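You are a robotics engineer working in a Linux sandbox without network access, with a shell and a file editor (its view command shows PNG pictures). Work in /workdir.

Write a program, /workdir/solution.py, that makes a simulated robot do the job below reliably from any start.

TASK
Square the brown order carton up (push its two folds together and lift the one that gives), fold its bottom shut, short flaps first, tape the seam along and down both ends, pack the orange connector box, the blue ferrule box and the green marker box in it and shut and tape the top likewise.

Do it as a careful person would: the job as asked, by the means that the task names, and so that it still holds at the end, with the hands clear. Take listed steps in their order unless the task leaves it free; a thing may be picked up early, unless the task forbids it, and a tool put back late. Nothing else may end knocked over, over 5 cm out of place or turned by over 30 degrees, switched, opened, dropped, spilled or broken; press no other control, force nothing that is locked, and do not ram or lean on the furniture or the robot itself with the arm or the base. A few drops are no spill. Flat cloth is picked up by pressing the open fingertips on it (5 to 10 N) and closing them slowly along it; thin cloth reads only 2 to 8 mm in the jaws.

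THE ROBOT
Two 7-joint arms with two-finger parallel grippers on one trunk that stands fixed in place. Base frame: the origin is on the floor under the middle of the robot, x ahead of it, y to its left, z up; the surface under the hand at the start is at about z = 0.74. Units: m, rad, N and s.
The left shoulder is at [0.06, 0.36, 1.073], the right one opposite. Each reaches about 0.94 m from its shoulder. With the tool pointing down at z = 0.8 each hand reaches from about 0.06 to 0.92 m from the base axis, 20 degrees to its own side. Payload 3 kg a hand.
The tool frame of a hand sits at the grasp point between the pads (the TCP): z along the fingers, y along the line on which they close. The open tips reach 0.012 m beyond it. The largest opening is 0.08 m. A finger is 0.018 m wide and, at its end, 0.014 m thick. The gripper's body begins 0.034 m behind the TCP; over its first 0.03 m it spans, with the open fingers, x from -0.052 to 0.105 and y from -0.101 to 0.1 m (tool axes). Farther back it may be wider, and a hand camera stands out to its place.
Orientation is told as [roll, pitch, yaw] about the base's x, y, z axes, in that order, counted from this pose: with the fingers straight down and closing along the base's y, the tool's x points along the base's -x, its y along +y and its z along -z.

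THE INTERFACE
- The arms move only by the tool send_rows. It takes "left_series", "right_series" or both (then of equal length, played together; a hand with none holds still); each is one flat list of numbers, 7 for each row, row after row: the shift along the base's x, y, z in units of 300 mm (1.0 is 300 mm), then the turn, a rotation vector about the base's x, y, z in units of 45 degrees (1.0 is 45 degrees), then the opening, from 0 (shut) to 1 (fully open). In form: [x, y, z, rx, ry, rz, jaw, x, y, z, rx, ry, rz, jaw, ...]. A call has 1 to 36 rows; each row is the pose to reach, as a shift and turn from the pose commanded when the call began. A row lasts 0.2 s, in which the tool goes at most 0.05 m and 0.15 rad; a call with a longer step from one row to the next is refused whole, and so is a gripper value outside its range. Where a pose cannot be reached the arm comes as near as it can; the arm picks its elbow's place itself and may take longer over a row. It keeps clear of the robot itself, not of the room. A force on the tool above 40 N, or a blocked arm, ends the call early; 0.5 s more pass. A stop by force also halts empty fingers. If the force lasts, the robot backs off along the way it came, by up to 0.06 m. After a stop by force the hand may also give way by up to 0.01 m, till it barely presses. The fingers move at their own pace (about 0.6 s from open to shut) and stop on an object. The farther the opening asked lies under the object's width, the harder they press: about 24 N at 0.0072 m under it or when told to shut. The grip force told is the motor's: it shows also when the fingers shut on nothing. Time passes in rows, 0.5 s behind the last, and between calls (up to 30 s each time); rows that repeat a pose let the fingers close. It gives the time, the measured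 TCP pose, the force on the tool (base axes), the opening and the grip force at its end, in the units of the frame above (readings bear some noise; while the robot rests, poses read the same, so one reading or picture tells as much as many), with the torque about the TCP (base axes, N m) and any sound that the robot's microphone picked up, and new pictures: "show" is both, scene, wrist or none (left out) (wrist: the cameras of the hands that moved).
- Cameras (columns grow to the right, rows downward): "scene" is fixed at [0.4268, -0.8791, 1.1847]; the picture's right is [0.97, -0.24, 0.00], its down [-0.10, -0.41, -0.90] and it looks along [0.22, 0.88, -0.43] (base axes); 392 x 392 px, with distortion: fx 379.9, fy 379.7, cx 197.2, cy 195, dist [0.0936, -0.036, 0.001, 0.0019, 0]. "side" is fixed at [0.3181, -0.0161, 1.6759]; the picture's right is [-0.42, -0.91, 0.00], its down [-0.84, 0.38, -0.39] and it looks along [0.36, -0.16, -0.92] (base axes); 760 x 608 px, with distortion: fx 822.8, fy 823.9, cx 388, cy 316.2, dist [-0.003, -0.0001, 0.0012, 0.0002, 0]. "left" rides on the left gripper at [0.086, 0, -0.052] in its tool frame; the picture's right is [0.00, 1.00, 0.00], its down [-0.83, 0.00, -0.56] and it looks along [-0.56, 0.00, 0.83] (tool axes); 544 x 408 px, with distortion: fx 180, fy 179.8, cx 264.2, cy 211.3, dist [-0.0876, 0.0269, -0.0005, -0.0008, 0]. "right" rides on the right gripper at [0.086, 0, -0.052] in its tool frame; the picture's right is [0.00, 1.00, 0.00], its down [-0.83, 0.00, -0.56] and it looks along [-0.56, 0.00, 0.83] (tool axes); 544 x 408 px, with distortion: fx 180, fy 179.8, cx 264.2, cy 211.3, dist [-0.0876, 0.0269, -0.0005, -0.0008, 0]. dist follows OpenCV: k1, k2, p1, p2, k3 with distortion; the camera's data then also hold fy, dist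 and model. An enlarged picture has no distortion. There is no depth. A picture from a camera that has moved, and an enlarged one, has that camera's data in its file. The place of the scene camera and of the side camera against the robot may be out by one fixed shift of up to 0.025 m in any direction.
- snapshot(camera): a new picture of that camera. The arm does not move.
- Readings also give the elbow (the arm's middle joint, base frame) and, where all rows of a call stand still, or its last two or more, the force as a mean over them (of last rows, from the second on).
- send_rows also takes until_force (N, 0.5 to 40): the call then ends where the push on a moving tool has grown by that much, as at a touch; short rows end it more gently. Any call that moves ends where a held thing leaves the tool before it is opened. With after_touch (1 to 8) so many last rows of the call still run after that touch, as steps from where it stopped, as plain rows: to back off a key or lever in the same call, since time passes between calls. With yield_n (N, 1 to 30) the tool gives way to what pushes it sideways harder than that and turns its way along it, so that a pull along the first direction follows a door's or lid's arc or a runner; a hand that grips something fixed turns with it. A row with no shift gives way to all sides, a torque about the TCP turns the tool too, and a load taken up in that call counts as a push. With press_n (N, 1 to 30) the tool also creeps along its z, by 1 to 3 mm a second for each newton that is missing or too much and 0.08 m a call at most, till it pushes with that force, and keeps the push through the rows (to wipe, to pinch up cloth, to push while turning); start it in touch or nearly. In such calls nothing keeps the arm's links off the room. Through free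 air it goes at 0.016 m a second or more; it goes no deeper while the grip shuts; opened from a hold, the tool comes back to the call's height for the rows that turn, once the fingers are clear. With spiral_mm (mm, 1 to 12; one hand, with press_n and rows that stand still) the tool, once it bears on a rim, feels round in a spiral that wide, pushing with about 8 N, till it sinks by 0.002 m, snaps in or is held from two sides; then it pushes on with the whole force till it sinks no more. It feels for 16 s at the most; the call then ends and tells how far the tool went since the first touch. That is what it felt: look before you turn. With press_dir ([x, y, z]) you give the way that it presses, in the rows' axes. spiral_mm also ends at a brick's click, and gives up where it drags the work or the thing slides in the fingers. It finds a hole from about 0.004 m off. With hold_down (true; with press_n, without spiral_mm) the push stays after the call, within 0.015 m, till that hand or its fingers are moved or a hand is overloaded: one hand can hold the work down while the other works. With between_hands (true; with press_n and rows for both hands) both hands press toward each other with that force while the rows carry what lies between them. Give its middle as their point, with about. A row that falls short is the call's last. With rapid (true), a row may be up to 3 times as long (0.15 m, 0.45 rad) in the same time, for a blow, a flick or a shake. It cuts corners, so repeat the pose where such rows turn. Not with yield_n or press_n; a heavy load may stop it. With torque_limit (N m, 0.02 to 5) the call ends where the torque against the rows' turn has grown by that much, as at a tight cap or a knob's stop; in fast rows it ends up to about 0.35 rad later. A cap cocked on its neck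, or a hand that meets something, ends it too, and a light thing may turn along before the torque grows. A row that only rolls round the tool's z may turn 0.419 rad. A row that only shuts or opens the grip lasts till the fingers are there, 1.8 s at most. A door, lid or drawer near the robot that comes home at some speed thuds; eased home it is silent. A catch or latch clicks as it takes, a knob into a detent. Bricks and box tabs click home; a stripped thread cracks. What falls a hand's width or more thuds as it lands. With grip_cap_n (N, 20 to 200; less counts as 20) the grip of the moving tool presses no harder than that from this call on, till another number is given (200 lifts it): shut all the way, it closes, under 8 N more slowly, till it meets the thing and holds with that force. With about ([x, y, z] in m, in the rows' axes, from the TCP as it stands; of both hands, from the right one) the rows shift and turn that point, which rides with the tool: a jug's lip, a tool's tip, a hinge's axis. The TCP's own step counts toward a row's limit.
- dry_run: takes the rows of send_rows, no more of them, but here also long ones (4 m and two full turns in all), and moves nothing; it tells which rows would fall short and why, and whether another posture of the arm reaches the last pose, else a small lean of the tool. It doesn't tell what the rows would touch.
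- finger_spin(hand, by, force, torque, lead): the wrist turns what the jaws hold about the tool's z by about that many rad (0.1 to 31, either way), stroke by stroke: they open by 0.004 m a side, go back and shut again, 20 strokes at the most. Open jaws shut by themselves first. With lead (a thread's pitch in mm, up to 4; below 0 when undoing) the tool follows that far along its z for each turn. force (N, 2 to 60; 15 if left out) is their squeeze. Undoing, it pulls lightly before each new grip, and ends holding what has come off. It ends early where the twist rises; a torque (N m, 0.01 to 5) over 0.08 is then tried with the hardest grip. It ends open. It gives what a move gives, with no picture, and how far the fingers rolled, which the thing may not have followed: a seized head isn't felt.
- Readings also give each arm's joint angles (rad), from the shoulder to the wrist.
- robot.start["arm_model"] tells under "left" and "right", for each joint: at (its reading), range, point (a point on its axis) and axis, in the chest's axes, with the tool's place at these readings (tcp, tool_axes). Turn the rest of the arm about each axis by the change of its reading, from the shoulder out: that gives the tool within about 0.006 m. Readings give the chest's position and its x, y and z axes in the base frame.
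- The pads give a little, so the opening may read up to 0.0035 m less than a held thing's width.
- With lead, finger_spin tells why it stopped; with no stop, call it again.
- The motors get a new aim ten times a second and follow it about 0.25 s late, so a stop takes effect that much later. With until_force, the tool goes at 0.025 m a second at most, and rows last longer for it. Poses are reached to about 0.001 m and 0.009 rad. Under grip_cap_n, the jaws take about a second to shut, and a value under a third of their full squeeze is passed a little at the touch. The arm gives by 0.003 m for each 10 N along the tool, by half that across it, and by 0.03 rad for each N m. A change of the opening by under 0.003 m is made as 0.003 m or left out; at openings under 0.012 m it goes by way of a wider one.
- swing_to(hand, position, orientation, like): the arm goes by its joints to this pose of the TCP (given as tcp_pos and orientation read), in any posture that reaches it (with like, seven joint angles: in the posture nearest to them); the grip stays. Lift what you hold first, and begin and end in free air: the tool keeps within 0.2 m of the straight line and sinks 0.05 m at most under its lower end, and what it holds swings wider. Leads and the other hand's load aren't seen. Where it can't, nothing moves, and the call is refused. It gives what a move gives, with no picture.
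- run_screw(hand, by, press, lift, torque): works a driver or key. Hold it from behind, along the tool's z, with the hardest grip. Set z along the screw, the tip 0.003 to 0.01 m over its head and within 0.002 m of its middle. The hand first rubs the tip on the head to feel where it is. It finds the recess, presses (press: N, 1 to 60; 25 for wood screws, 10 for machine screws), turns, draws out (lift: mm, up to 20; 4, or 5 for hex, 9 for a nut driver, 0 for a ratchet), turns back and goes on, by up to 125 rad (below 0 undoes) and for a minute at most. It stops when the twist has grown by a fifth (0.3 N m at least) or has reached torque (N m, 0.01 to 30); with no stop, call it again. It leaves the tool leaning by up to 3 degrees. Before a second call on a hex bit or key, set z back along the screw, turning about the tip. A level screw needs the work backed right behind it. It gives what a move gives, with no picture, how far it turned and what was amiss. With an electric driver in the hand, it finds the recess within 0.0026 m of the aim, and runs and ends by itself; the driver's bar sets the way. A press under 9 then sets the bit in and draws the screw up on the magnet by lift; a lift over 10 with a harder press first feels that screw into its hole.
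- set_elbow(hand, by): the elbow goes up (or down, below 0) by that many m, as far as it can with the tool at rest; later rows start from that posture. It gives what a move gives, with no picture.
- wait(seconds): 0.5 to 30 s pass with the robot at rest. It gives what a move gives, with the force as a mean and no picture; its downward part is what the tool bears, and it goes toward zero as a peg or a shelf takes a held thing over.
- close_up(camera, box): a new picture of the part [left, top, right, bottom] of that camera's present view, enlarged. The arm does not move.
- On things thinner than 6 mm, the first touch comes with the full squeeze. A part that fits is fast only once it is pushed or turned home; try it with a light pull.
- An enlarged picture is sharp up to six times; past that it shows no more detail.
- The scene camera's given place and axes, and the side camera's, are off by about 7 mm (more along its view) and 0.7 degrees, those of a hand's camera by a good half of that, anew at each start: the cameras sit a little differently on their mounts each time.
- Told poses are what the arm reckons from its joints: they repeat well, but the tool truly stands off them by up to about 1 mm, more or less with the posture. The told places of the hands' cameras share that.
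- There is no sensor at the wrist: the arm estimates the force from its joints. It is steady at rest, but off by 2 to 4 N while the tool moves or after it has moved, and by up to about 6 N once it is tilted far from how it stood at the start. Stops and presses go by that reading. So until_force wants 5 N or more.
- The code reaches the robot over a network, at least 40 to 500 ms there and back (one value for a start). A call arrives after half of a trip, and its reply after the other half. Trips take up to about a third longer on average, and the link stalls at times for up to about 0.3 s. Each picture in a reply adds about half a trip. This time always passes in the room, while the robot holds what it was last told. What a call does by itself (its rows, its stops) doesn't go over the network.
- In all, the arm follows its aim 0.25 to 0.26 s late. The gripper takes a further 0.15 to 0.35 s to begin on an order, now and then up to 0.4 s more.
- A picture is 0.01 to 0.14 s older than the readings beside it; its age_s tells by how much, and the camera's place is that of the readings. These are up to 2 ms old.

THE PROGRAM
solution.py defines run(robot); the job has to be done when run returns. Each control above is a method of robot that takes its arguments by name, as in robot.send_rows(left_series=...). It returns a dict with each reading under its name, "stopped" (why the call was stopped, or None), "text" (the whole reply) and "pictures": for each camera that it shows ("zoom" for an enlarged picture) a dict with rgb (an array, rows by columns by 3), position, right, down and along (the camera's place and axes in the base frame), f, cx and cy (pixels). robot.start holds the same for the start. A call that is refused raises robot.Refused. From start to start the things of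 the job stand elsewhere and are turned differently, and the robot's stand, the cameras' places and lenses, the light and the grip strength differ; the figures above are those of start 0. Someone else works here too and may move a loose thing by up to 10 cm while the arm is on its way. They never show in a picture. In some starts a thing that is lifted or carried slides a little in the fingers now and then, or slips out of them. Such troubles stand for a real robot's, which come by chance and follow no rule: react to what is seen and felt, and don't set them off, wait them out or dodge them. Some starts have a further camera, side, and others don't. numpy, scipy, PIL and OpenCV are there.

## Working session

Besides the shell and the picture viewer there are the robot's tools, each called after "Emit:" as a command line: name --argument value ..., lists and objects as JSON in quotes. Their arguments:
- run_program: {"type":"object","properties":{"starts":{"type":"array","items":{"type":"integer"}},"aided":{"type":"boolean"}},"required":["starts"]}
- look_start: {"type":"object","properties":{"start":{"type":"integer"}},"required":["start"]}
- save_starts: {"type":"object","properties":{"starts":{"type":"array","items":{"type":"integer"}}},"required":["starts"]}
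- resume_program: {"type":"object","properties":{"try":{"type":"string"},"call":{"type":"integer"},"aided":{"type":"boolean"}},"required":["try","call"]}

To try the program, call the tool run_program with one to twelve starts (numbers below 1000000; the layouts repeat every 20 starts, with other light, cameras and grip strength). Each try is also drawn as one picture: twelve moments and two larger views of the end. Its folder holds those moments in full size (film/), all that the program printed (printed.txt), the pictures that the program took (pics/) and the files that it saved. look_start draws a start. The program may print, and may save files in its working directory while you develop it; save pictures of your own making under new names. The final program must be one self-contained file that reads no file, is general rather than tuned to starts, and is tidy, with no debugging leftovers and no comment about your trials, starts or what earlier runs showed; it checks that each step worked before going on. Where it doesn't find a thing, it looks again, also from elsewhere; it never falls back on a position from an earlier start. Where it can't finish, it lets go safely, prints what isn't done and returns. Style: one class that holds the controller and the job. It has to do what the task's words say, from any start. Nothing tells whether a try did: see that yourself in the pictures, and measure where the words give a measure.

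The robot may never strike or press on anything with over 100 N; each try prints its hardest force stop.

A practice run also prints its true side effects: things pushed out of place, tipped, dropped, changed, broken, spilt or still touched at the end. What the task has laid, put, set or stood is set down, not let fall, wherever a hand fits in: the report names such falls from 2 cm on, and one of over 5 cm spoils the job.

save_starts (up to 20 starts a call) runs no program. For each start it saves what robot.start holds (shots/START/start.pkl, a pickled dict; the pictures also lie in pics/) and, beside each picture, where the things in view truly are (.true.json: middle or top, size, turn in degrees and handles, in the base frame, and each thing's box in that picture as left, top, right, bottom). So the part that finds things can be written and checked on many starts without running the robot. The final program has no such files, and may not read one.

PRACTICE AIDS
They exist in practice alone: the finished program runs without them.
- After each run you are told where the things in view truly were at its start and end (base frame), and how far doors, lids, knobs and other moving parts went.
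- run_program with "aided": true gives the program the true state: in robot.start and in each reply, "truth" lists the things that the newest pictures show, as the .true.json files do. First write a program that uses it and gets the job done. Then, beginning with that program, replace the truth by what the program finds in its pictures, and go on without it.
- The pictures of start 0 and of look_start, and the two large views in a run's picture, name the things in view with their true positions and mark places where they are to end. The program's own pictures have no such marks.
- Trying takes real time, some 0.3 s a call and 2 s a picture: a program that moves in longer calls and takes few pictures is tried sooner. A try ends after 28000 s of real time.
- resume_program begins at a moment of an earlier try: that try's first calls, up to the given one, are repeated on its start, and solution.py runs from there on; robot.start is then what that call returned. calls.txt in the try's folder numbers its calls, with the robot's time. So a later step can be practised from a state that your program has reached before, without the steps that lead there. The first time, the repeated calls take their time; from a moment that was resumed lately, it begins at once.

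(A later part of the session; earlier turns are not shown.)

View /workdir/v.png

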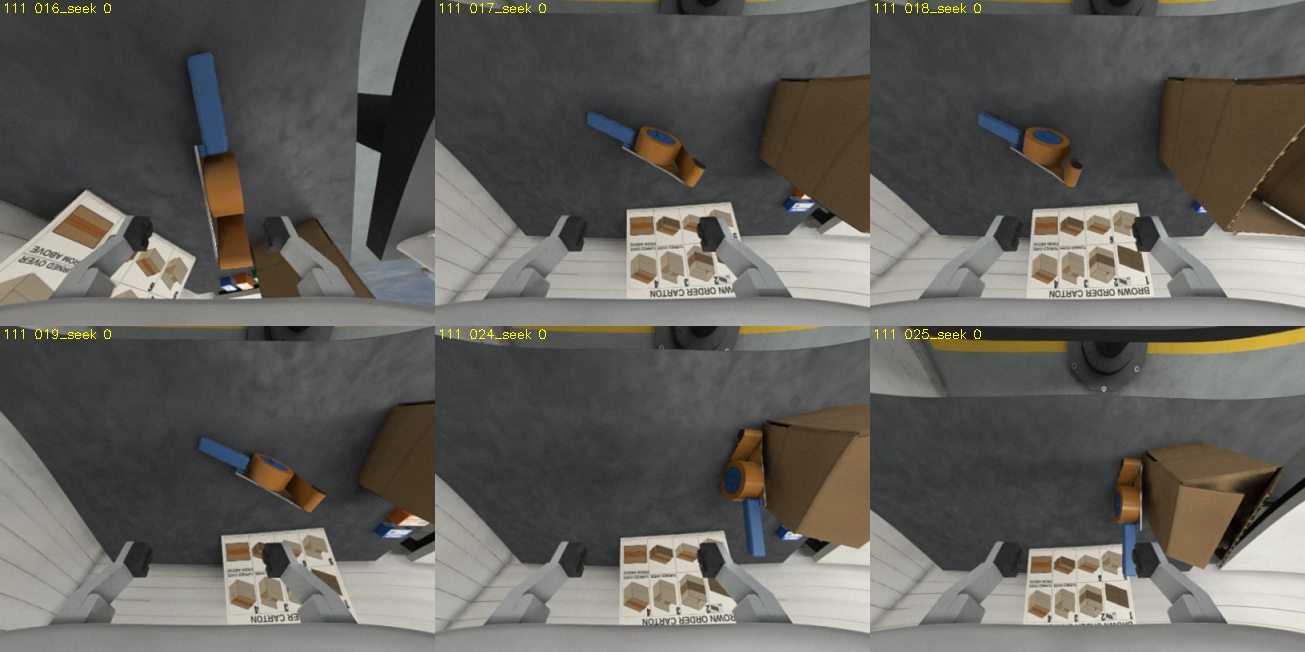

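```bash
cd /workdir && wc -l src/*.py && cat mkf.sh mkt.sh && cat src/head.py src/ctrl.py
```

```text
  113 src/ctrl.py
  105 src/head.py
  539 src/job.py
  127 src/look.py
  221 src/see.py
  118 src/truth.py
 1223 total
#!/bin/bash
cd /workdir; cat src/head.py src/see.py src/ctrl.py src/look.py src/job.py > solution.py; python3 -m py_compile solution.py
#!/bin/bash
cd /workdir; ./mk.sh src/head.py src/see.py src/ctrl.py src/look.py src/job.py src/truth.py "$@"
"""Squares a folding carton up, tapes its bottom, packs three boxes into it and tapes its top.

Everything is found in the pictures of the two hand cameras, by fitting shape models to them.
Lengths are in metres and angles in degrees, in the robot's base frame.
"""
from contextlib import contextmanager, suppress
from functools import partial
from itertools import product

import cv2
import numpy as np
from scipy.ndimage import binary_closing
from scipy.spatial.transform import Rotation
from scipy.stats import theilslopes

HANDS = ('left', 'right')
X, Y, Z = np.eye(3)
TABLE = 0.74
FAST, BRISK, EASY, SLOW, CREEP = 0.048, 0.03, 0.016, 0.009, 0.005    # way of the tool in one row
ROW_TURN = 0.145                                                     # turn in one row (rad)
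OPENING = 0.08

# The carton, from its middle to the middle of its walls' board.
HALF_LONG, HALF_SHORT, FLAP, BOARD = 0.112, 0.082, 0.08, 0.004
DEPTH, EDGE = 0.1, HALF_LONG + BOARD / 2
LEG = 0.046    # how far the tape goes down an end wall
FLAT_HALF, SLOT = np.array([0.19, 0.13]), -0.03
BOXES = {'green marker box': (0.1, 0.048, 0.032),
         'blue ferrule box': (0.08, 0.05, 0.036),
         'orange connector box': (0.09, 0.052, 0.04)}
# In the order of packing: the hand's lean, the place along the carton and the hand's height at letting go.
PACKING = (('green marker box', 30, 0.06, 0.049), ('blue ferrule box', -25, -0.05, 0.053),
           ('orange connector box', 0, 0.003, 0.054))

# The tape gun in its own frame: x from the handle to the nose, z along the roller.
GUN_HALF_WIDTH, HANDLE_WIDTH, ROLLER_RADIUS = 0.029, 0.022, 0.0125
GUN_GRIP, WRONG_FACE_GRIP = np.array([[-0.037, -0.017, -0.002], [-0.056, 0.017, -0.008]])
ROLL, ROLLER = np.array([0.0364, 0.0093, 0.0]), np.array([0.14, -0.05, 0.0])

# Places that both arms reach well.
FLAT_PLACE = np.array([0.47, 0.02, TABLE])
WORK_PLACE, WORK_HEADING = np.array([0.5, 0.12, TABLE]), 12
PACK_PLACE = np.array([0.465, 0.11, TABLE])
REST = {'left': np.array([0.45, 0.28, 1.08]), 'right': np.array([0.45, -0.28, 1.08])}
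MAKE_WAY, HAND_OVER = np.array([0.44, -0.66, 1.08]), np.array([0.47, -0.18, 1.08])
GUN_WAY, GUN_SPOT = np.array([0.44, -0.25, TABLE + 0.15]), np.array([0.44, -0.26, TABLE])
RIGHT_SHOULDER = np.array([0.06, -0.36, TABLE])
ELBOW_OUT = (-0.2, 0.8, 0.6, 1.5, 0.0, 1.6, -2.5)    # joint angles, the same for either arm
LEVEL_HAND = (0.3, 0.4, -0.2, 2.4, 1.8, 1.4, -0.5)
PARKING = [np.array([x, 0.325, TABLE]) for x in (0.8, 0.72, 0.64)]
LEFT_SIDE, RIGHT_SIDE = (0.52, 0.18), (0.52, -0.5)    # middles of the table that each hand serves
OUTLOOK = {'left': ((0.3, -0.05, 0), (0.7, 0.45, 2)), 'right': ((0.3, -0.65, 0), (0.6, -0.15, 2))}

# How far a guess may be off: a thing's x, y and heading; a camera's place and turn (rad) on its mount.
SPREADS, MOUNT_SPREADS = (0.02, 0.02, 15), (0.002, 0.002, 0.005, 0.004, 0.004, 0.004)


def turn(axis, degrees):
    return Rotation.from_rotvec(np.asarray(axis) * np.radians(degrees)).as_matrix()


def rotvec(rotation):
    return Rotation.from_matrix(rotation).as_rotvec()


def along(heading):
    return turn(Z, heading) @ X


def wrap(angle, period=360):
    return (angle + period / 2) % period - period / 2


def frame(z, x):
    return np.column_stack([x, np.cross(z, x), z])


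def upright(yaw=0):
    """The tool with its fingers down; at yaw 0 they close along y and the camera is behind."""
    return frame(-Z, -along(yaw))


def leaning(toward, lean, camera=-1, down=-Z):
    """The tool with its fingers tipped from `down` to `toward`; camera=1 puts the camera ahead."""
    sin, cos = np.sin(np.radians(lean)), np.cos(np.radians(lean))
    return frame(toward * sin + down * cos, camera * (toward * cos - down * sin))


def to(position=None, rotation=None, jaw=None, pace=FAST):
    """A waypoint; what is left out stays as it was."""
    return position, rotation, jaw, pace


def tip_at(point, rotation, camera=-1, pace=FAST):
    """A waypoint that puts the leading edge of the open fingertips on a point."""
    return to(point - rotation @ (0.009 * camera, 0, 0.012), rotation, 1, pace)


def on_flap(hinge, inward, angle, radius, gap):
    """A point over the outer face of a flap that is folded inward from upright by `angle`."""
    sin, cos = np.sin(np.radians(angle)), np.cos(np.radians(angle))
    return hinge + inward * (radius * sin - gap * cos) + Z * (radius * cos + gap * sin)


GUN_HOLD = upright(0)    # the tool's axes in the gun's frame


class CartonPacker:
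    """Controller and job. A step that fails raises RuntimeError, a slip InterruptedError."""

    def __init__(self, robot):
        self.robot = robot
        self.reading = robot.start
        self.heard = ''
        self.aim = {hand: (*self.pose(hand), 1.0) for hand in HANDS}
        self.failures = RuntimeError, InterruptedError, robot.Refused
        self.mounts = {hand: np.zeros(6) for hand in HANDS}
        self.boxes, self.sizes = {}, dict(BOXES)    # where each box is, and its size as it lies
        self.gun = self.gun_home = self.gun_in_hand = None
        self.gun_side = 1    # -1 if it lies on its wrong face
        self.centre = self.heading = self.height = None    # of the carton
        self.flaps = np.zeros(4)

    # ---------------------------------------------------------------- controller

    def pose(self, hand):
        rotation = Rotation.from_euler('xyz', self.reading[hand + '_orientation']).as_matrix()
        return np.array(self.reading[hand + '_tcp_pos']), rotation @ upright()

    def width(self, hand):
        return self.reading[hand + '_grip_width']

    def adopt_pose(self, hands):
        """Takes the measured pose for the commanded one, as the robot does after a stop or a press."""
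        for hand in hands:
            self.aim[hand] = (*self.pose(hand), self.aim[hand][2])

    def send(self, series, **options):
        self.reading = self.robot.send_rows(**{hand + '_series': rows for hand, rows in series.items()}, **options)
        text, stopped = self.reading['text'], self.reading['stopped']
        self.heard += ' '.join(line for line in text.splitlines() if line.startswith('heard'))
        if stopped or 'press_n' in options or 'out of reach' in text:
            self.adopt_pose(series)
        if stopped and 'left the tool' in stopped:
            raise InterruptedError(stopped)
        if stopped and 'until_force' not in options:
            raise RuntimeError(stopped)

    @staticmethod
    def rows_through(starts, paths):
        """Straight rows through each path's waypoints; all paths pass their n-th waypoint together."""
        now, rows = dict(starts), {key: [] for key in paths}
        for index in range(max(map(len, paths.values()))):
            legs, count = {}, 1
            for key, path in paths.items():
                *goal, pace = path[index] if index < len(path) else to()
                goal = [old if new is None else new for old, new in zip(now[key], goal)]
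                legs[key] = goal[0] - now[key][0], rotvec(goal[1] @ now[key][1].T), goal[2]
                need = max(np.linalg.norm(legs[key][0]) / pace, np.linalg.norm(legs[key][1]) / ROW_TURN)
                count = max(count, int(np.ceil(need - 1e-6)))
            for key, (shift, swing, jaw) in legs.items():
                position, rotation, _ = now[key]
                rows[key] += [(position + shift * part, Rotation.from_rotvec(swing * part).as_matrix() @ rotation, jaw)
                              for part in np.arange(1, count + 1) / count]
                now[key] = rows[key][-1]
        return rows

    @staticmethod
    def as_series(rows, start):
        return [float(number) for position, rotation, jaw in rows
                for number in (*(position - start[0]) / 0.3, *rotvec(rotation @ start[1].T) / (np.pi / 4), jaw)]

    def move(self, left=(), right=(), **options):
        """Leads the hands through their waypoints."""
        paths = {hand: path for hand, path in zip(HANDS, (left, right)) if path}
        self.heard = ''
        while any(paths.values()):
            rows = self.rows_through(self.aim, paths)
            count = min(36, *map(len, rows.values()))
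            for hand in paths:
                turned = [np.linalg.norm(rotvec(row[1] @ self.aim[hand][1].T)) for row in rows[hand][:count]]
                count = next((index for index in range(1, count) if turned[index] > 2.9), count)
            series = {hand: self.as_series(rows[hand][:count], self.aim[hand]) for hand in paths}
            for hand in paths:
                self.aim[hand], paths[hand] = rows[hand][count - 1], [to(*row) for row in rows[hand][count:]]
            self.send(series, **options)

    def reach(self, hand, position, force=10):
        """Goes to a position feeling its way; tells whether it got there without a touch."""
        self.move(**{hand: [to(position, pace=EASY)]}, until_force=force)
        return not self.reading['stopped']

    def move_both(self, waypoints, inward, *settings):
        """Mirror-image moves: waypoints(inward, *setting) for the left hand, with -inward for the right."""
        self.move(*([waypoints(side * inward, *setting) for setting in settings] for side in (1, -1)))

    def carry(self, middle, path, force):
        """Carries what is clamped between the hands; the path shifts and turns its middle."""
        start = (np.zeros(3), np.eye(3), 1.0)
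        series = self.as_series(self.rows_through({'middle': start}, {'middle': path})['middle'], start)
        self.send({hand: series for hand in HANDS}, between_hands=True, press_n=force,
                  about=[float(number) for number in middle - self.pose('right')[0]])

    def swing(self, hand, position, rotation, posture):
        """Goes to a pose in free air by the joints, ending near the given posture."""
        self.reading = self.robot.swing_to(
            hand=hand, position=[float(number) for number in position], like=list(posture),
            orientation=[float(number) for number in Rotation.from_matrix(rotation @ upright().T).as_euler('xyz')])
        self.adopt_pose([hand])
        if self.reading['stopped']:
            raise RuntimeError(self.reading['stopped'])

    def untwist(self, *hands):
        """Straight moves slowly wind the upper arm round; this brings the elbow back over the arm."""
        for hand in hands:
            joints = self.reading[hand + '_joint angles']
            if abs(joints[2]) > 0.4:
                self.swing(hand, *self.aim[hand][:2], (joints[0] + joints[2], 0, 0, 2.3, 0, 0.9, joints[6]))
```

```bash
cd /workdir && cat src/see.py
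```

```text
# -------------------------------------------------------------------- shape models
# A model is a list of convex parts, each a colour and its corner points, drawn in that order.

def block(low, high):
    return np.array(list(product(*zip(low, high))), float)


def disc(centre, radius, half_height):
    return np.array([centre + along(angle) * radius + Z * height
                     for angle in range(0, 360, 15) for height in (-half_height, half_height)])


def placed(parts, x, y, heading, rise=0.0):
    return [(colour, points @ turn(Z, heading).T + (x, y, TABLE + rise)) for colour, points in parts]


def on_table(pose):
    """x, y and heading as a point on the table and a heading."""
    return np.array([pose[0], pose[1], TABLE]), pose[2]


def box_model(name, size):
    return [(name, block(np.multiply(size, (-0.5, -0.5, 0)), np.multiply(size, (0.5, 0.5, 1))))]


def flat_model():
    """The flat carton; the fold that gives lies along +x and a little off the table."""
    length, width = FLAT_HALF
    return [('card', np.vstack([block((-length + 0.001, -width, 0.003), (-length + 0.001, width, 0.005)),
                                block((SLOT, -width, 0.006), (length, width, 0.0125))]))]


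def sleeve_model(angle):
    """The carton lying on a long wall, with its end walls at an angle to the table."""
    wall = turn(Y, -angle) @ X * HALF_SHORT
    floor = block((-EDGE, -FLAT_HALF[1], wall[2] + 0.003), (EDGE, FLAT_HALF[1], wall[2] + 0.003))
    return [('card', np.vstack([floor - wall, floor + wall]))]


def carton_model(height, skew, *flaps):
    """The standing carton; its upper flaps (far, left, near, right) are folded in by the given angles."""
    long, short = X * HALF_LONG, along(90 + skew) * (HALF_SHORT + 0.001)
    rim = np.array([long - short, long + short, short - long, -long - short]) + Z * (height - BOARD)
    parts = [('card', np.vstack([rim, rim * (1, 1, 0)]))]
    for side, angle in enumerate(flaps):
        ends = rim[[side, (side + 1) % 4]] - Z * (BOARD, 0)[side % 2]
        crease = (ends[1] - ends[0]) / np.linalg.norm(ends[1] - ends[0])
        hinge = ends + np.outer((0.005, -0.005), crease)
        parts.append(('card', np.vstack([on_flap(hinge, np.cross(Z, crease), angle, radius, gap)
                                         for radius in (0, FLAP) for gap in (-0.001, 0.001)])))
    return parts


def gun_model(side=1):
    """Handle, roll and hub of the gun on the table; with side -1 it lies on its wrong face, side plate up."""
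    parts = [('blue', block((-0.154, -0.028, -0.014), (-0.026, -0.006, 0.014))),
             ('orange', disc(ROLL, 0.0515, 0.024)), ('blue', disc(ROLL + Z * 0.025, 0.0365, 0.002))]
    if side < 0:
        plate = np.array([(-0.04, 0.025, 0.027), (0.066, 0.025, 0.027), (0.153, -0.053, 0.027), (-0.04, -0.031, 0.027)])
        parts = [(colour, points * (1, -1, 1) @ turn(Y, 4) - Z * 0.002) for colour, points in (*parts, ('pale', plate))]
    return [(colour, points + Z * GUN_HALF_WIDTH) for colour, points in parts]


# -------------------------------------------------------------------- fitting models to pictures

def make_view(picture, mount, cut):
    """A hand picture without distortion, as one map per colour, cut off at a slope below its middle."""
    def above(values, level, width):
        return np.clip(0.5 + (values - level) / width, 0, 1)

    lens = np.array([[picture['f'], 0, picture['cx']], [0, picture['fy'], picture['cy']], [0, 0, 1]])
    white = np.median(picture['rgb'][-24:, 200:-200], axis=(0, 1))    # the gripper's body
    rgb = cv2.undistort(picture['rgb'], lens, np.array(picture['dist'], float)) * (white[1] / white)
    red, green, blue = np.log(rgb[:int(picture['cy'] + cut * picture['f'])] + 8).astype(np.float32).transpose(2, 0, 1)
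    warmth = red - blue
    maps = {'orange': above(warmth, 0.85, 0.3), 'blue': above(-warmth, 0.3, 0.3),
            'green': above(green - np.maximum(red, blue), 0.15, 0.15)}
    maps['card'] = above(warmth, 0.3, 0.3) - above(warmth, 1.2, 0.3) / 2
    maps['pale'] = above(blue - np.percentile(blue, 30), 0.45, 0.3) * above(-warmth, -0.35, 0.2)
    for name in BOXES:
        own = maps[name.split()[0]]
        whole = np.minimum(own + maps['pale'] * cv2.dilate(own, np.ones((25, 25))), 1)
        maps[name] = cv2.morphologyEx(whole, cv2.MORPH_CLOSE, np.ones((5, 5)))
    return dict(maps, warmth=warmth, light=green, lens=lens, mount=mount, position=np.array(picture['position']),
                axes=np.array([picture[key] for key in ('right', 'down', 'along')]))


def project(view, points):
    """The pixels of points; `mount` is the shift and turn by which the camera sits off its told place."""
    local = (points - view['position']) @ view['axes'].T - view['mount'][:3]
    pixels = (local + np.cross(view['mount'][3:], local)) @ view['lens'].T
    return pixels[..., :2] / np.maximum(pixels[..., 2:], 0.005)


def read(image, pixels):
    """An image's values at an array of pixels; nan outside it."""
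    return cv2.remap(image.astype(np.float32), pixels.astype(np.float32), None, cv2.INTER_LINEAR, borderValue=np.nan)


def sample(views, colour, points):
    """The mean of a map at an array of points in space, over the views that show them; nan where none does."""
    values = np.array([read(view[colour], project(view, points)) for view in views])
    count = np.isfinite(values).sum(0)
    return np.nansum(values, 0) / np.where(count, count, np.nan)


def draw(view, parts):
    """One mask for each colour of a model."""
    masks = {colour: np.zeros(view['light'].shape, np.uint8) for colour, _ in parts}
    for colour, points in parts:
        outline = cv2.convexHull(np.round(project(view, points) * 16).astype(np.int32))
        for other, mask in masks.items():
            cv2.fillConvexPoly(mask, outline, int(other == colour), shift=4)
    return masks


def match_outline(view, parts, reach):
    """Pairs points on a model's outlines with edges of their colour that lie within reach (pixels).

    Returns how many points are in view, and a function that tells how far a changed model misses the edges.
    """
    masks, offsets = draw(view, parts), np.arange(-reach - 2, reach + 3)
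    pairs, in_view = [], 0
    for number, (colour, corners) in enumerate(parts):
        pixels = project(view, corners)
        ring = cv2.convexHull(pixels.astype(np.float32), returnPoints=False)[:, 0]
        sides = pixels[np.roll(ring, -1)] - pixels[ring]
        lengths = np.linalg.norm(sides, axis=1) + 1e-9
        counts = np.clip(lengths / 3, 1, 150).astype(int)
        part = np.concatenate([(np.arange(count) + 0.5) / count for count in counts])[:, None]
        start, end = (np.eye(len(corners))[np.repeat(ends, counts)] for ends in (ring, np.roll(ring, -1)))
        blends, normals = start + (end - start) * part, np.repeat(sides[:, ::-1] * (1, -1) / lengths[:, None], counts, 0)
        spots = project(view, blends @ corners)
        lines = spots[:, None] + normals[:, None] * offsets[:, None]
        drawn, seen = read(masks[colour], lines), read(view[colour], lines)
        visible = drawn[:, reach] - drawn[:, reach + 4] > 0.7
        drops, middles = np.nan_to_num(seen[:, :-4] - seen[:, 4:]).clip(0), offsets[2:-2]
        best = middles[(drops * (1 - 0.4 * (middles / reach) ** 2)).argmax(1)]
        drops *= abs(middles - best[:, None]) <= 3
        good = visible & (drops.max(1) > 0.55)
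        edges = (spots[good] * normals[good]).sum(1) + drops[good] @ middles / drops[good].sum(1)
        pairs.append((number, blends[good], normals[good], edges))
        in_view += visible.sum()
    return in_view, lambda view, parts: np.concatenate([
        (project(view, blends @ parts[number][1]) * normals).sum(1) - edges for number, blends, normals, edges in pairs])


def adjust(scene, start, spreads, reaches):
    """Changes the numbers that make a scene, a list of views with their models, till the outlines match.

    The spreads tell how far each number may be expected to be off. Returns the numbers, and the share
    of the outlines that then lies on edges.
    """
    def miss(numbers):
        return np.concatenate([match(*seen) for match, seen in zip(matches, scene(*numbers))])

    numbers, spreads = np.array(start, float), np.array(spreads)
    for reach in reaches:
        in_view, matches = zip(*(match_outline(*seen, reach) for seen in scene(*numbers)))
        misses = miss(numbers)
        slopes = np.array([miss(numbers + step) - misses for step in np.diag(spreads) / 100]) * 100
        weighted = slopes * 0.1 / (1 + (misses * 4 / reach) ** 2)
        numbers -= spreads * np.linalg.solve(weighted @ slopes.T + np.eye(len(spreads)),
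                                             weighted @ misses + (numbers - start) / spreads)
    return numbers, np.sum(abs(miss(numbers)) < 2.5) / max(sum(in_view), 20)


def fit(views, model, start, spreads, reaches=(24, 24, 16, 12, 8, 6, 5, 5)):
    return adjust(lambda *numbers: product(views, [model(*numbers)]), start, spreads, reaches)


def search(views, parts, around, reach):
    """The place and heading, within reach of a point, at which a model's plan covers its colours best."""
    cell, top = 0.004, TABLE + max(points[:, 2].max() for _, points in parts)
    half = int(max(np.linalg.norm(points[:, :2], axis=1).max() for _, points in parts) / cell) + 1
    offsets = np.arange(-int(reach / cell) - half, int(reach / cell) + half + 1) * cell
    grid = np.dstack(np.broadcast_arrays(around[0] + offsets, around[1] + offsets[:, None], top))
    plans = {colour: np.nan_to_num(2 * sample(views, colour, grid) - 1, nan=-0.3).astype(np.float32) for colour, _ in parts}
    above = dict(light=np.zeros((2 * half + 1,) * 2), position=-Z * 100, axes=np.eye(3), mount=np.zeros(6),
                 lens=np.array([[100 / cell, 0, half], [0, 100 / cell, half], [0, 0, 1]]))
    found = []
    for heading in range(-180, 180, 4):
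        score = sum(cv2.matchTemplate(plans[colour], mask.astype(np.float32), cv2.TM_CCORR)
                    for colour, mask in draw(above, placed(parts, 0, 0, heading)).items())
        row, column = np.unravel_index(score.argmax(), score.shape)
        found.append((score.max(), *grid[row + half, column + half, :2], heading))
    return max(found)[1:]


def locate(views, parts, around, reach):
    """Finds a rigid thing on the table: its x, y and heading, and how well it fits as far as it is in view."""
    pose, match = fit(views, partial(placed, parts), search(views, parts, around, reach), SPREADS, (10, 8, 6, 5, 5))
    middles = np.array([[corners.mean(0) for _, corners in placed(parts, *pose)]])
    return pose, match * np.isfinite(sample(views, 'light', middles)).mean()


def locate_flat(views, around, reach):
    """Finds the flat carton; the dark slots between its flaps tell which way round it lies."""
    def darkness(heading):
        lines = np.array([[(SLOT + off, side * out, 0.0125) for off in np.linspace(-0.012, 0.012, 13)]
                          for side in (1, -1) for out in np.linspace(0.065, 0.115, 6)])
        light = np.array([sample([view], 'light', placed([(None, lines)], x, y, heading)[0][1]) for view in views])
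        depth = np.median(light, -1) - light.min(-1)
        return np.nansum(depth) / max(np.isfinite(depth).sum(), 1)

    (x, y, heading), _ = locate(views, flat_model(), around, reach)
    heading = max(heading, heading + 180, key=darkness)
    return fit(views, partial(placed, flat_model()), (x, y, wrap(heading)), SPREADS, (6, 5, 5))


def handle_points(view):
    """Points along the top of the handle that the hand holds; its width in a row tells how far off it is."""
    (focal, _, middle), (_, _, level) = view['lens'][:2]
    column, lit = int(middle), view['light'] > 3.3
    blue = lit & (view['warmth'] < np.median(view['warmth'][lit[:, column], column]) + 0.3)
    blue = binary_closing(blue, np.ones((1, 25))) & lit[:, [column]]
    depths = focal * HANDLE_WIDTH / np.maximum(blue[:, column:].argmin(1) + blue[:, column - 1::-1].argmin(1), 1)
    local = [(0, depth * (row - level) / focal, depth) for row, depth in enumerate(depths) if 0.026 < depth < 0.07]
    return view['position'] + (np.reshape(local, (-1, 3)) + view['mount'][:3]) @ view['axes']
```

```bash
cd /workdir && cat src/look.py
```

```text
    # ---------------------------------------------------------------- looking

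    def look(self, *hands, cut=0.22):
        """Views of the hands' cameras; the usual cut leaves out the rows that show the fingers."""
        return [make_view(self.robot.snapshot(camera=hand)['pictures'][hand], self.mounts[hand], cut) for hand in hands]

    def overlook(self, centre, height, spread=0.17):
        """Brings the hands to either side above a place and returns their views of it."""
        self.move(*([to(centre + (-0.05, side * spread, height), leaning(X, 10), 1)] for side in (1, -1)))
        self.adopt_pose(HANDS)
        self.untwist(*HANDS)
        return self.look(*HANDS)

    def survey(self):
        """Finds the carton, the gun and the boxes and, from their known shapes, how the cameras sit."""
        def scene(*numbers):
            mounts, poses = np.reshape(numbers[:12], (2, 6)), np.reshape(numbers[12:], (-1, 3))
            parts = [part for model, pose in zip(models, poses) for part in placed(model, *pose)]
            return [(dict(view, mount=mounts[index % 2]), parts) for index, view in enumerate(views)]

        models, views = [flat_model(), gun_model(), *(box_model(*box) for box in BOXES.items())], []
        for x, spread in ((0.47, 0.27), (0.58, 0.33), (0.38, 0.2)):
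            views += self.overlook(np.array([x, -0.07, TABLE]), 0.36, spread)
            self.move([to(np.array([x + 0.03, spread - 0.07, 1.02]), upright(-90))],
                      [to(np.array([x + 0.03, -spread - 0.09, 1.06]), upright(90))])
            views += self.look(*HANDS)
            found = [locate_flat(views, (0.5, -0.1), 0.35), locate(views, models[1], RIGHT_SIDE, 0.3),
                     *(locate(views, model, LEFT_SIDE, 0.33) for model in models[2:])]
            if min(match for _, match in found) > 0.3:
                break
        else:
            raise RuntimeError('could not find the carton, the tape gun and all three boxes')
        numbers, _ = adjust(scene, np.concatenate([np.zeros(12), *(pose for pose, _ in found)]),
                            MOUNT_SPREADS * 2 + SPREADS * len(found), (10, 8, 6, 5, 5))
        self.mounts = dict(zip(HANDS, numbers[:12].reshape(2, 6)))
        (self.centre, self.heading), self.gun, *boxes = map(on_table, numbers[12:].reshape(-1, 3))
        self.boxes = dict(zip(BOXES, boxes))

    def seek(self, hand, models, around):
        """Which of some models lies near a place, and how; looks again from higher up and from either side."""
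        for place in (None, (-0.06, 0), (-0.06, 0.12), (-0.06, -0.12), (-0.2, 0)):
            if place:
                self.move(**{hand: [to(self.aim[hand][0] * (1, 1, 0) + Z * (TABLE + 0.34), jaw=1),
                                    to(np.clip(around + (*place, 0.34), *OUTLOOK[hand]), upright())]})
            views = self.look(hand)
            found = {key: locate(views, parts, around, 0.3 if place else 0.13) for key, parts in models.items()}
            best = max(found, key=lambda key: found[key][1])
            if found[best][1] > 0.5:
                return best, on_table(found[best][0])
        raise RuntimeError('lost sight of what the %s hand was to take' % hand)

    def find_box(self, name):
        """Finds a box, which may have tipped onto its side."""
        length, width, height = BOXES[name]
        models = {size: box_model(name, size) for size in ((length, width, height), (length, height, width))}
        self.sizes[name], self.boxes[name] = self.seek('left', models, self.boxes[name][0])

    def box_between_fingers(self, name):
        centre, heading = self.boxes[name]
        (x, y, *_), match = fit(self.look('left'), partial(placed, box_model(name, self.sizes[name])),
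                                (*centre[:2], heading, 0), (*SPREADS, 0.003))
        return match > 0.3 and np.hypot(x - centre[0], y - centre[1]) < 0.008

    def find_gun(self, hand):
        self.gun_side, self.gun = self.seek(hand, {side: gun_model(side) for side in (1, -1)}, self.gun[0])

    def handle_in_fingers(self):
        """Height and tilt of the gun's handle in the right hand."""
        position, rotation = self.pose('right')
        x, _, z = ((handle_points(*self.look('right', cut=0.7)) - position) @ rotation).T
        if len(x) < 100:    # it has swung too near the camera to be seen
            return np.array([0.01, 16])
        slope, height = theilslopes(-z, x, method='joint')[:2]
        return np.array([height, np.degrees(np.arctan(slope))])

    def find_flat_carton(self):
        """Looks at the flat carton from both sides, from higher up if need be."""
        for height, reach in ((0.23, 0.13), (0.36, 0.35)):
            self.move(*([to(self.centre + (0, side * 0.17, height), leaning(-side * Y, 15), 1)] for side in (1, -1)))
            self.adopt_pose(HANDS)
            self.untwist(*HANDS)
            pose, match = locate_flat(self.look(*HANDS), self.centre, reach)
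            if match > 0.35:
                self.centre, self.heading = on_table(pose)
                return
        raise RuntimeError('lost sight of the flat carton')

    def fit_carton(self, views, model, guess, spreads):
        """Fits a model near the carton's last place, then farther off; returns its own numbers if it is there."""
        for off in product((0, -0.06, 0.06), (0, -0.06, 0.06), (0, -30, 30)):
            numbers, match = fit(views, lambda x, y, heading, *own: placed(model(*own), x, y, heading),
                                 (*np.add((*self.centre[:2], self.heading), off), *guess), SPREADS + spreads)
            if match > 0.65:
                self.centre, self.heading = on_table(numbers[:3])
                return numbers[3:]
        return None

    def find_carton(self, short, long, back=0.0):
        """Finds the standing carton and its flaps' angles, expected as given; returns the views."""
        def misfit(side, angle):
            flaps = np.where(np.arange(4) == side, angle, self.flaps)
            parts = placed(carton_model(self.height, skew, *flaps), *self.centre[:2], self.heading)
            return sum(abs(draw(view, parts)['card'] - view['card']).sum() for view in views) + 8 * abs(angle - self.flaps[side])

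        for rise, flaps in ((0.17, (short, long) * 2), (0.22, (short, long) * 2), (0.17, self.flaps)):
            views = self.overlook(self.centre - X * back, self.height + rise + 0.06 * (long < 90))
            found = self.fit_carton(views, partial(carton_model, self.height), (0, *flaps), (8, 3, 3, 3, 3))
            if found is not None:
                skew, self.flaps = found[0], found[1:]
                self.flaps = np.array([min((self.flaps[side], *range(-60, 91, 10)), key=partial(misfit, side)) for side in range(4)])
                return views
        raise RuntimeError('the carton is not as it should be')

    def near_half_taped(self, views):
        """Whether tape shows all along the seam's near half and down the near wall."""
        top, ahead, left = self.axes(self.height)
        line = np.array([*(top - ahead * place for place in np.linspace(0, EDGE - 0.01, 12)),
                         *(top - ahead * EDGE - Z * drop for drop in np.linspace(0.012, LEG - 0.012, 4))])
        warmth = sample(views, 'warmth', line[:, None] + left * np.array([-0.009, 0.009, -0.05, 0.05])[:, None])
        return np.all(warmth[:, :2].min(1) - warmth[:, 2:].mean(1) > 0.12)

    def boxes_inside(self, views):
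        """The boxes whose colour shows in the carton's opening."""
        opening = placed([('opening', block((-0.1, -0.07, self.height), (0.1, 0.07, self.height)))], *self.centre[:2], self.heading)
        return {name for name in BOXES
                if sum((draw(view, opening)['opening'] * view[name.split()[0]]).sum() for view in views) > 60}
```

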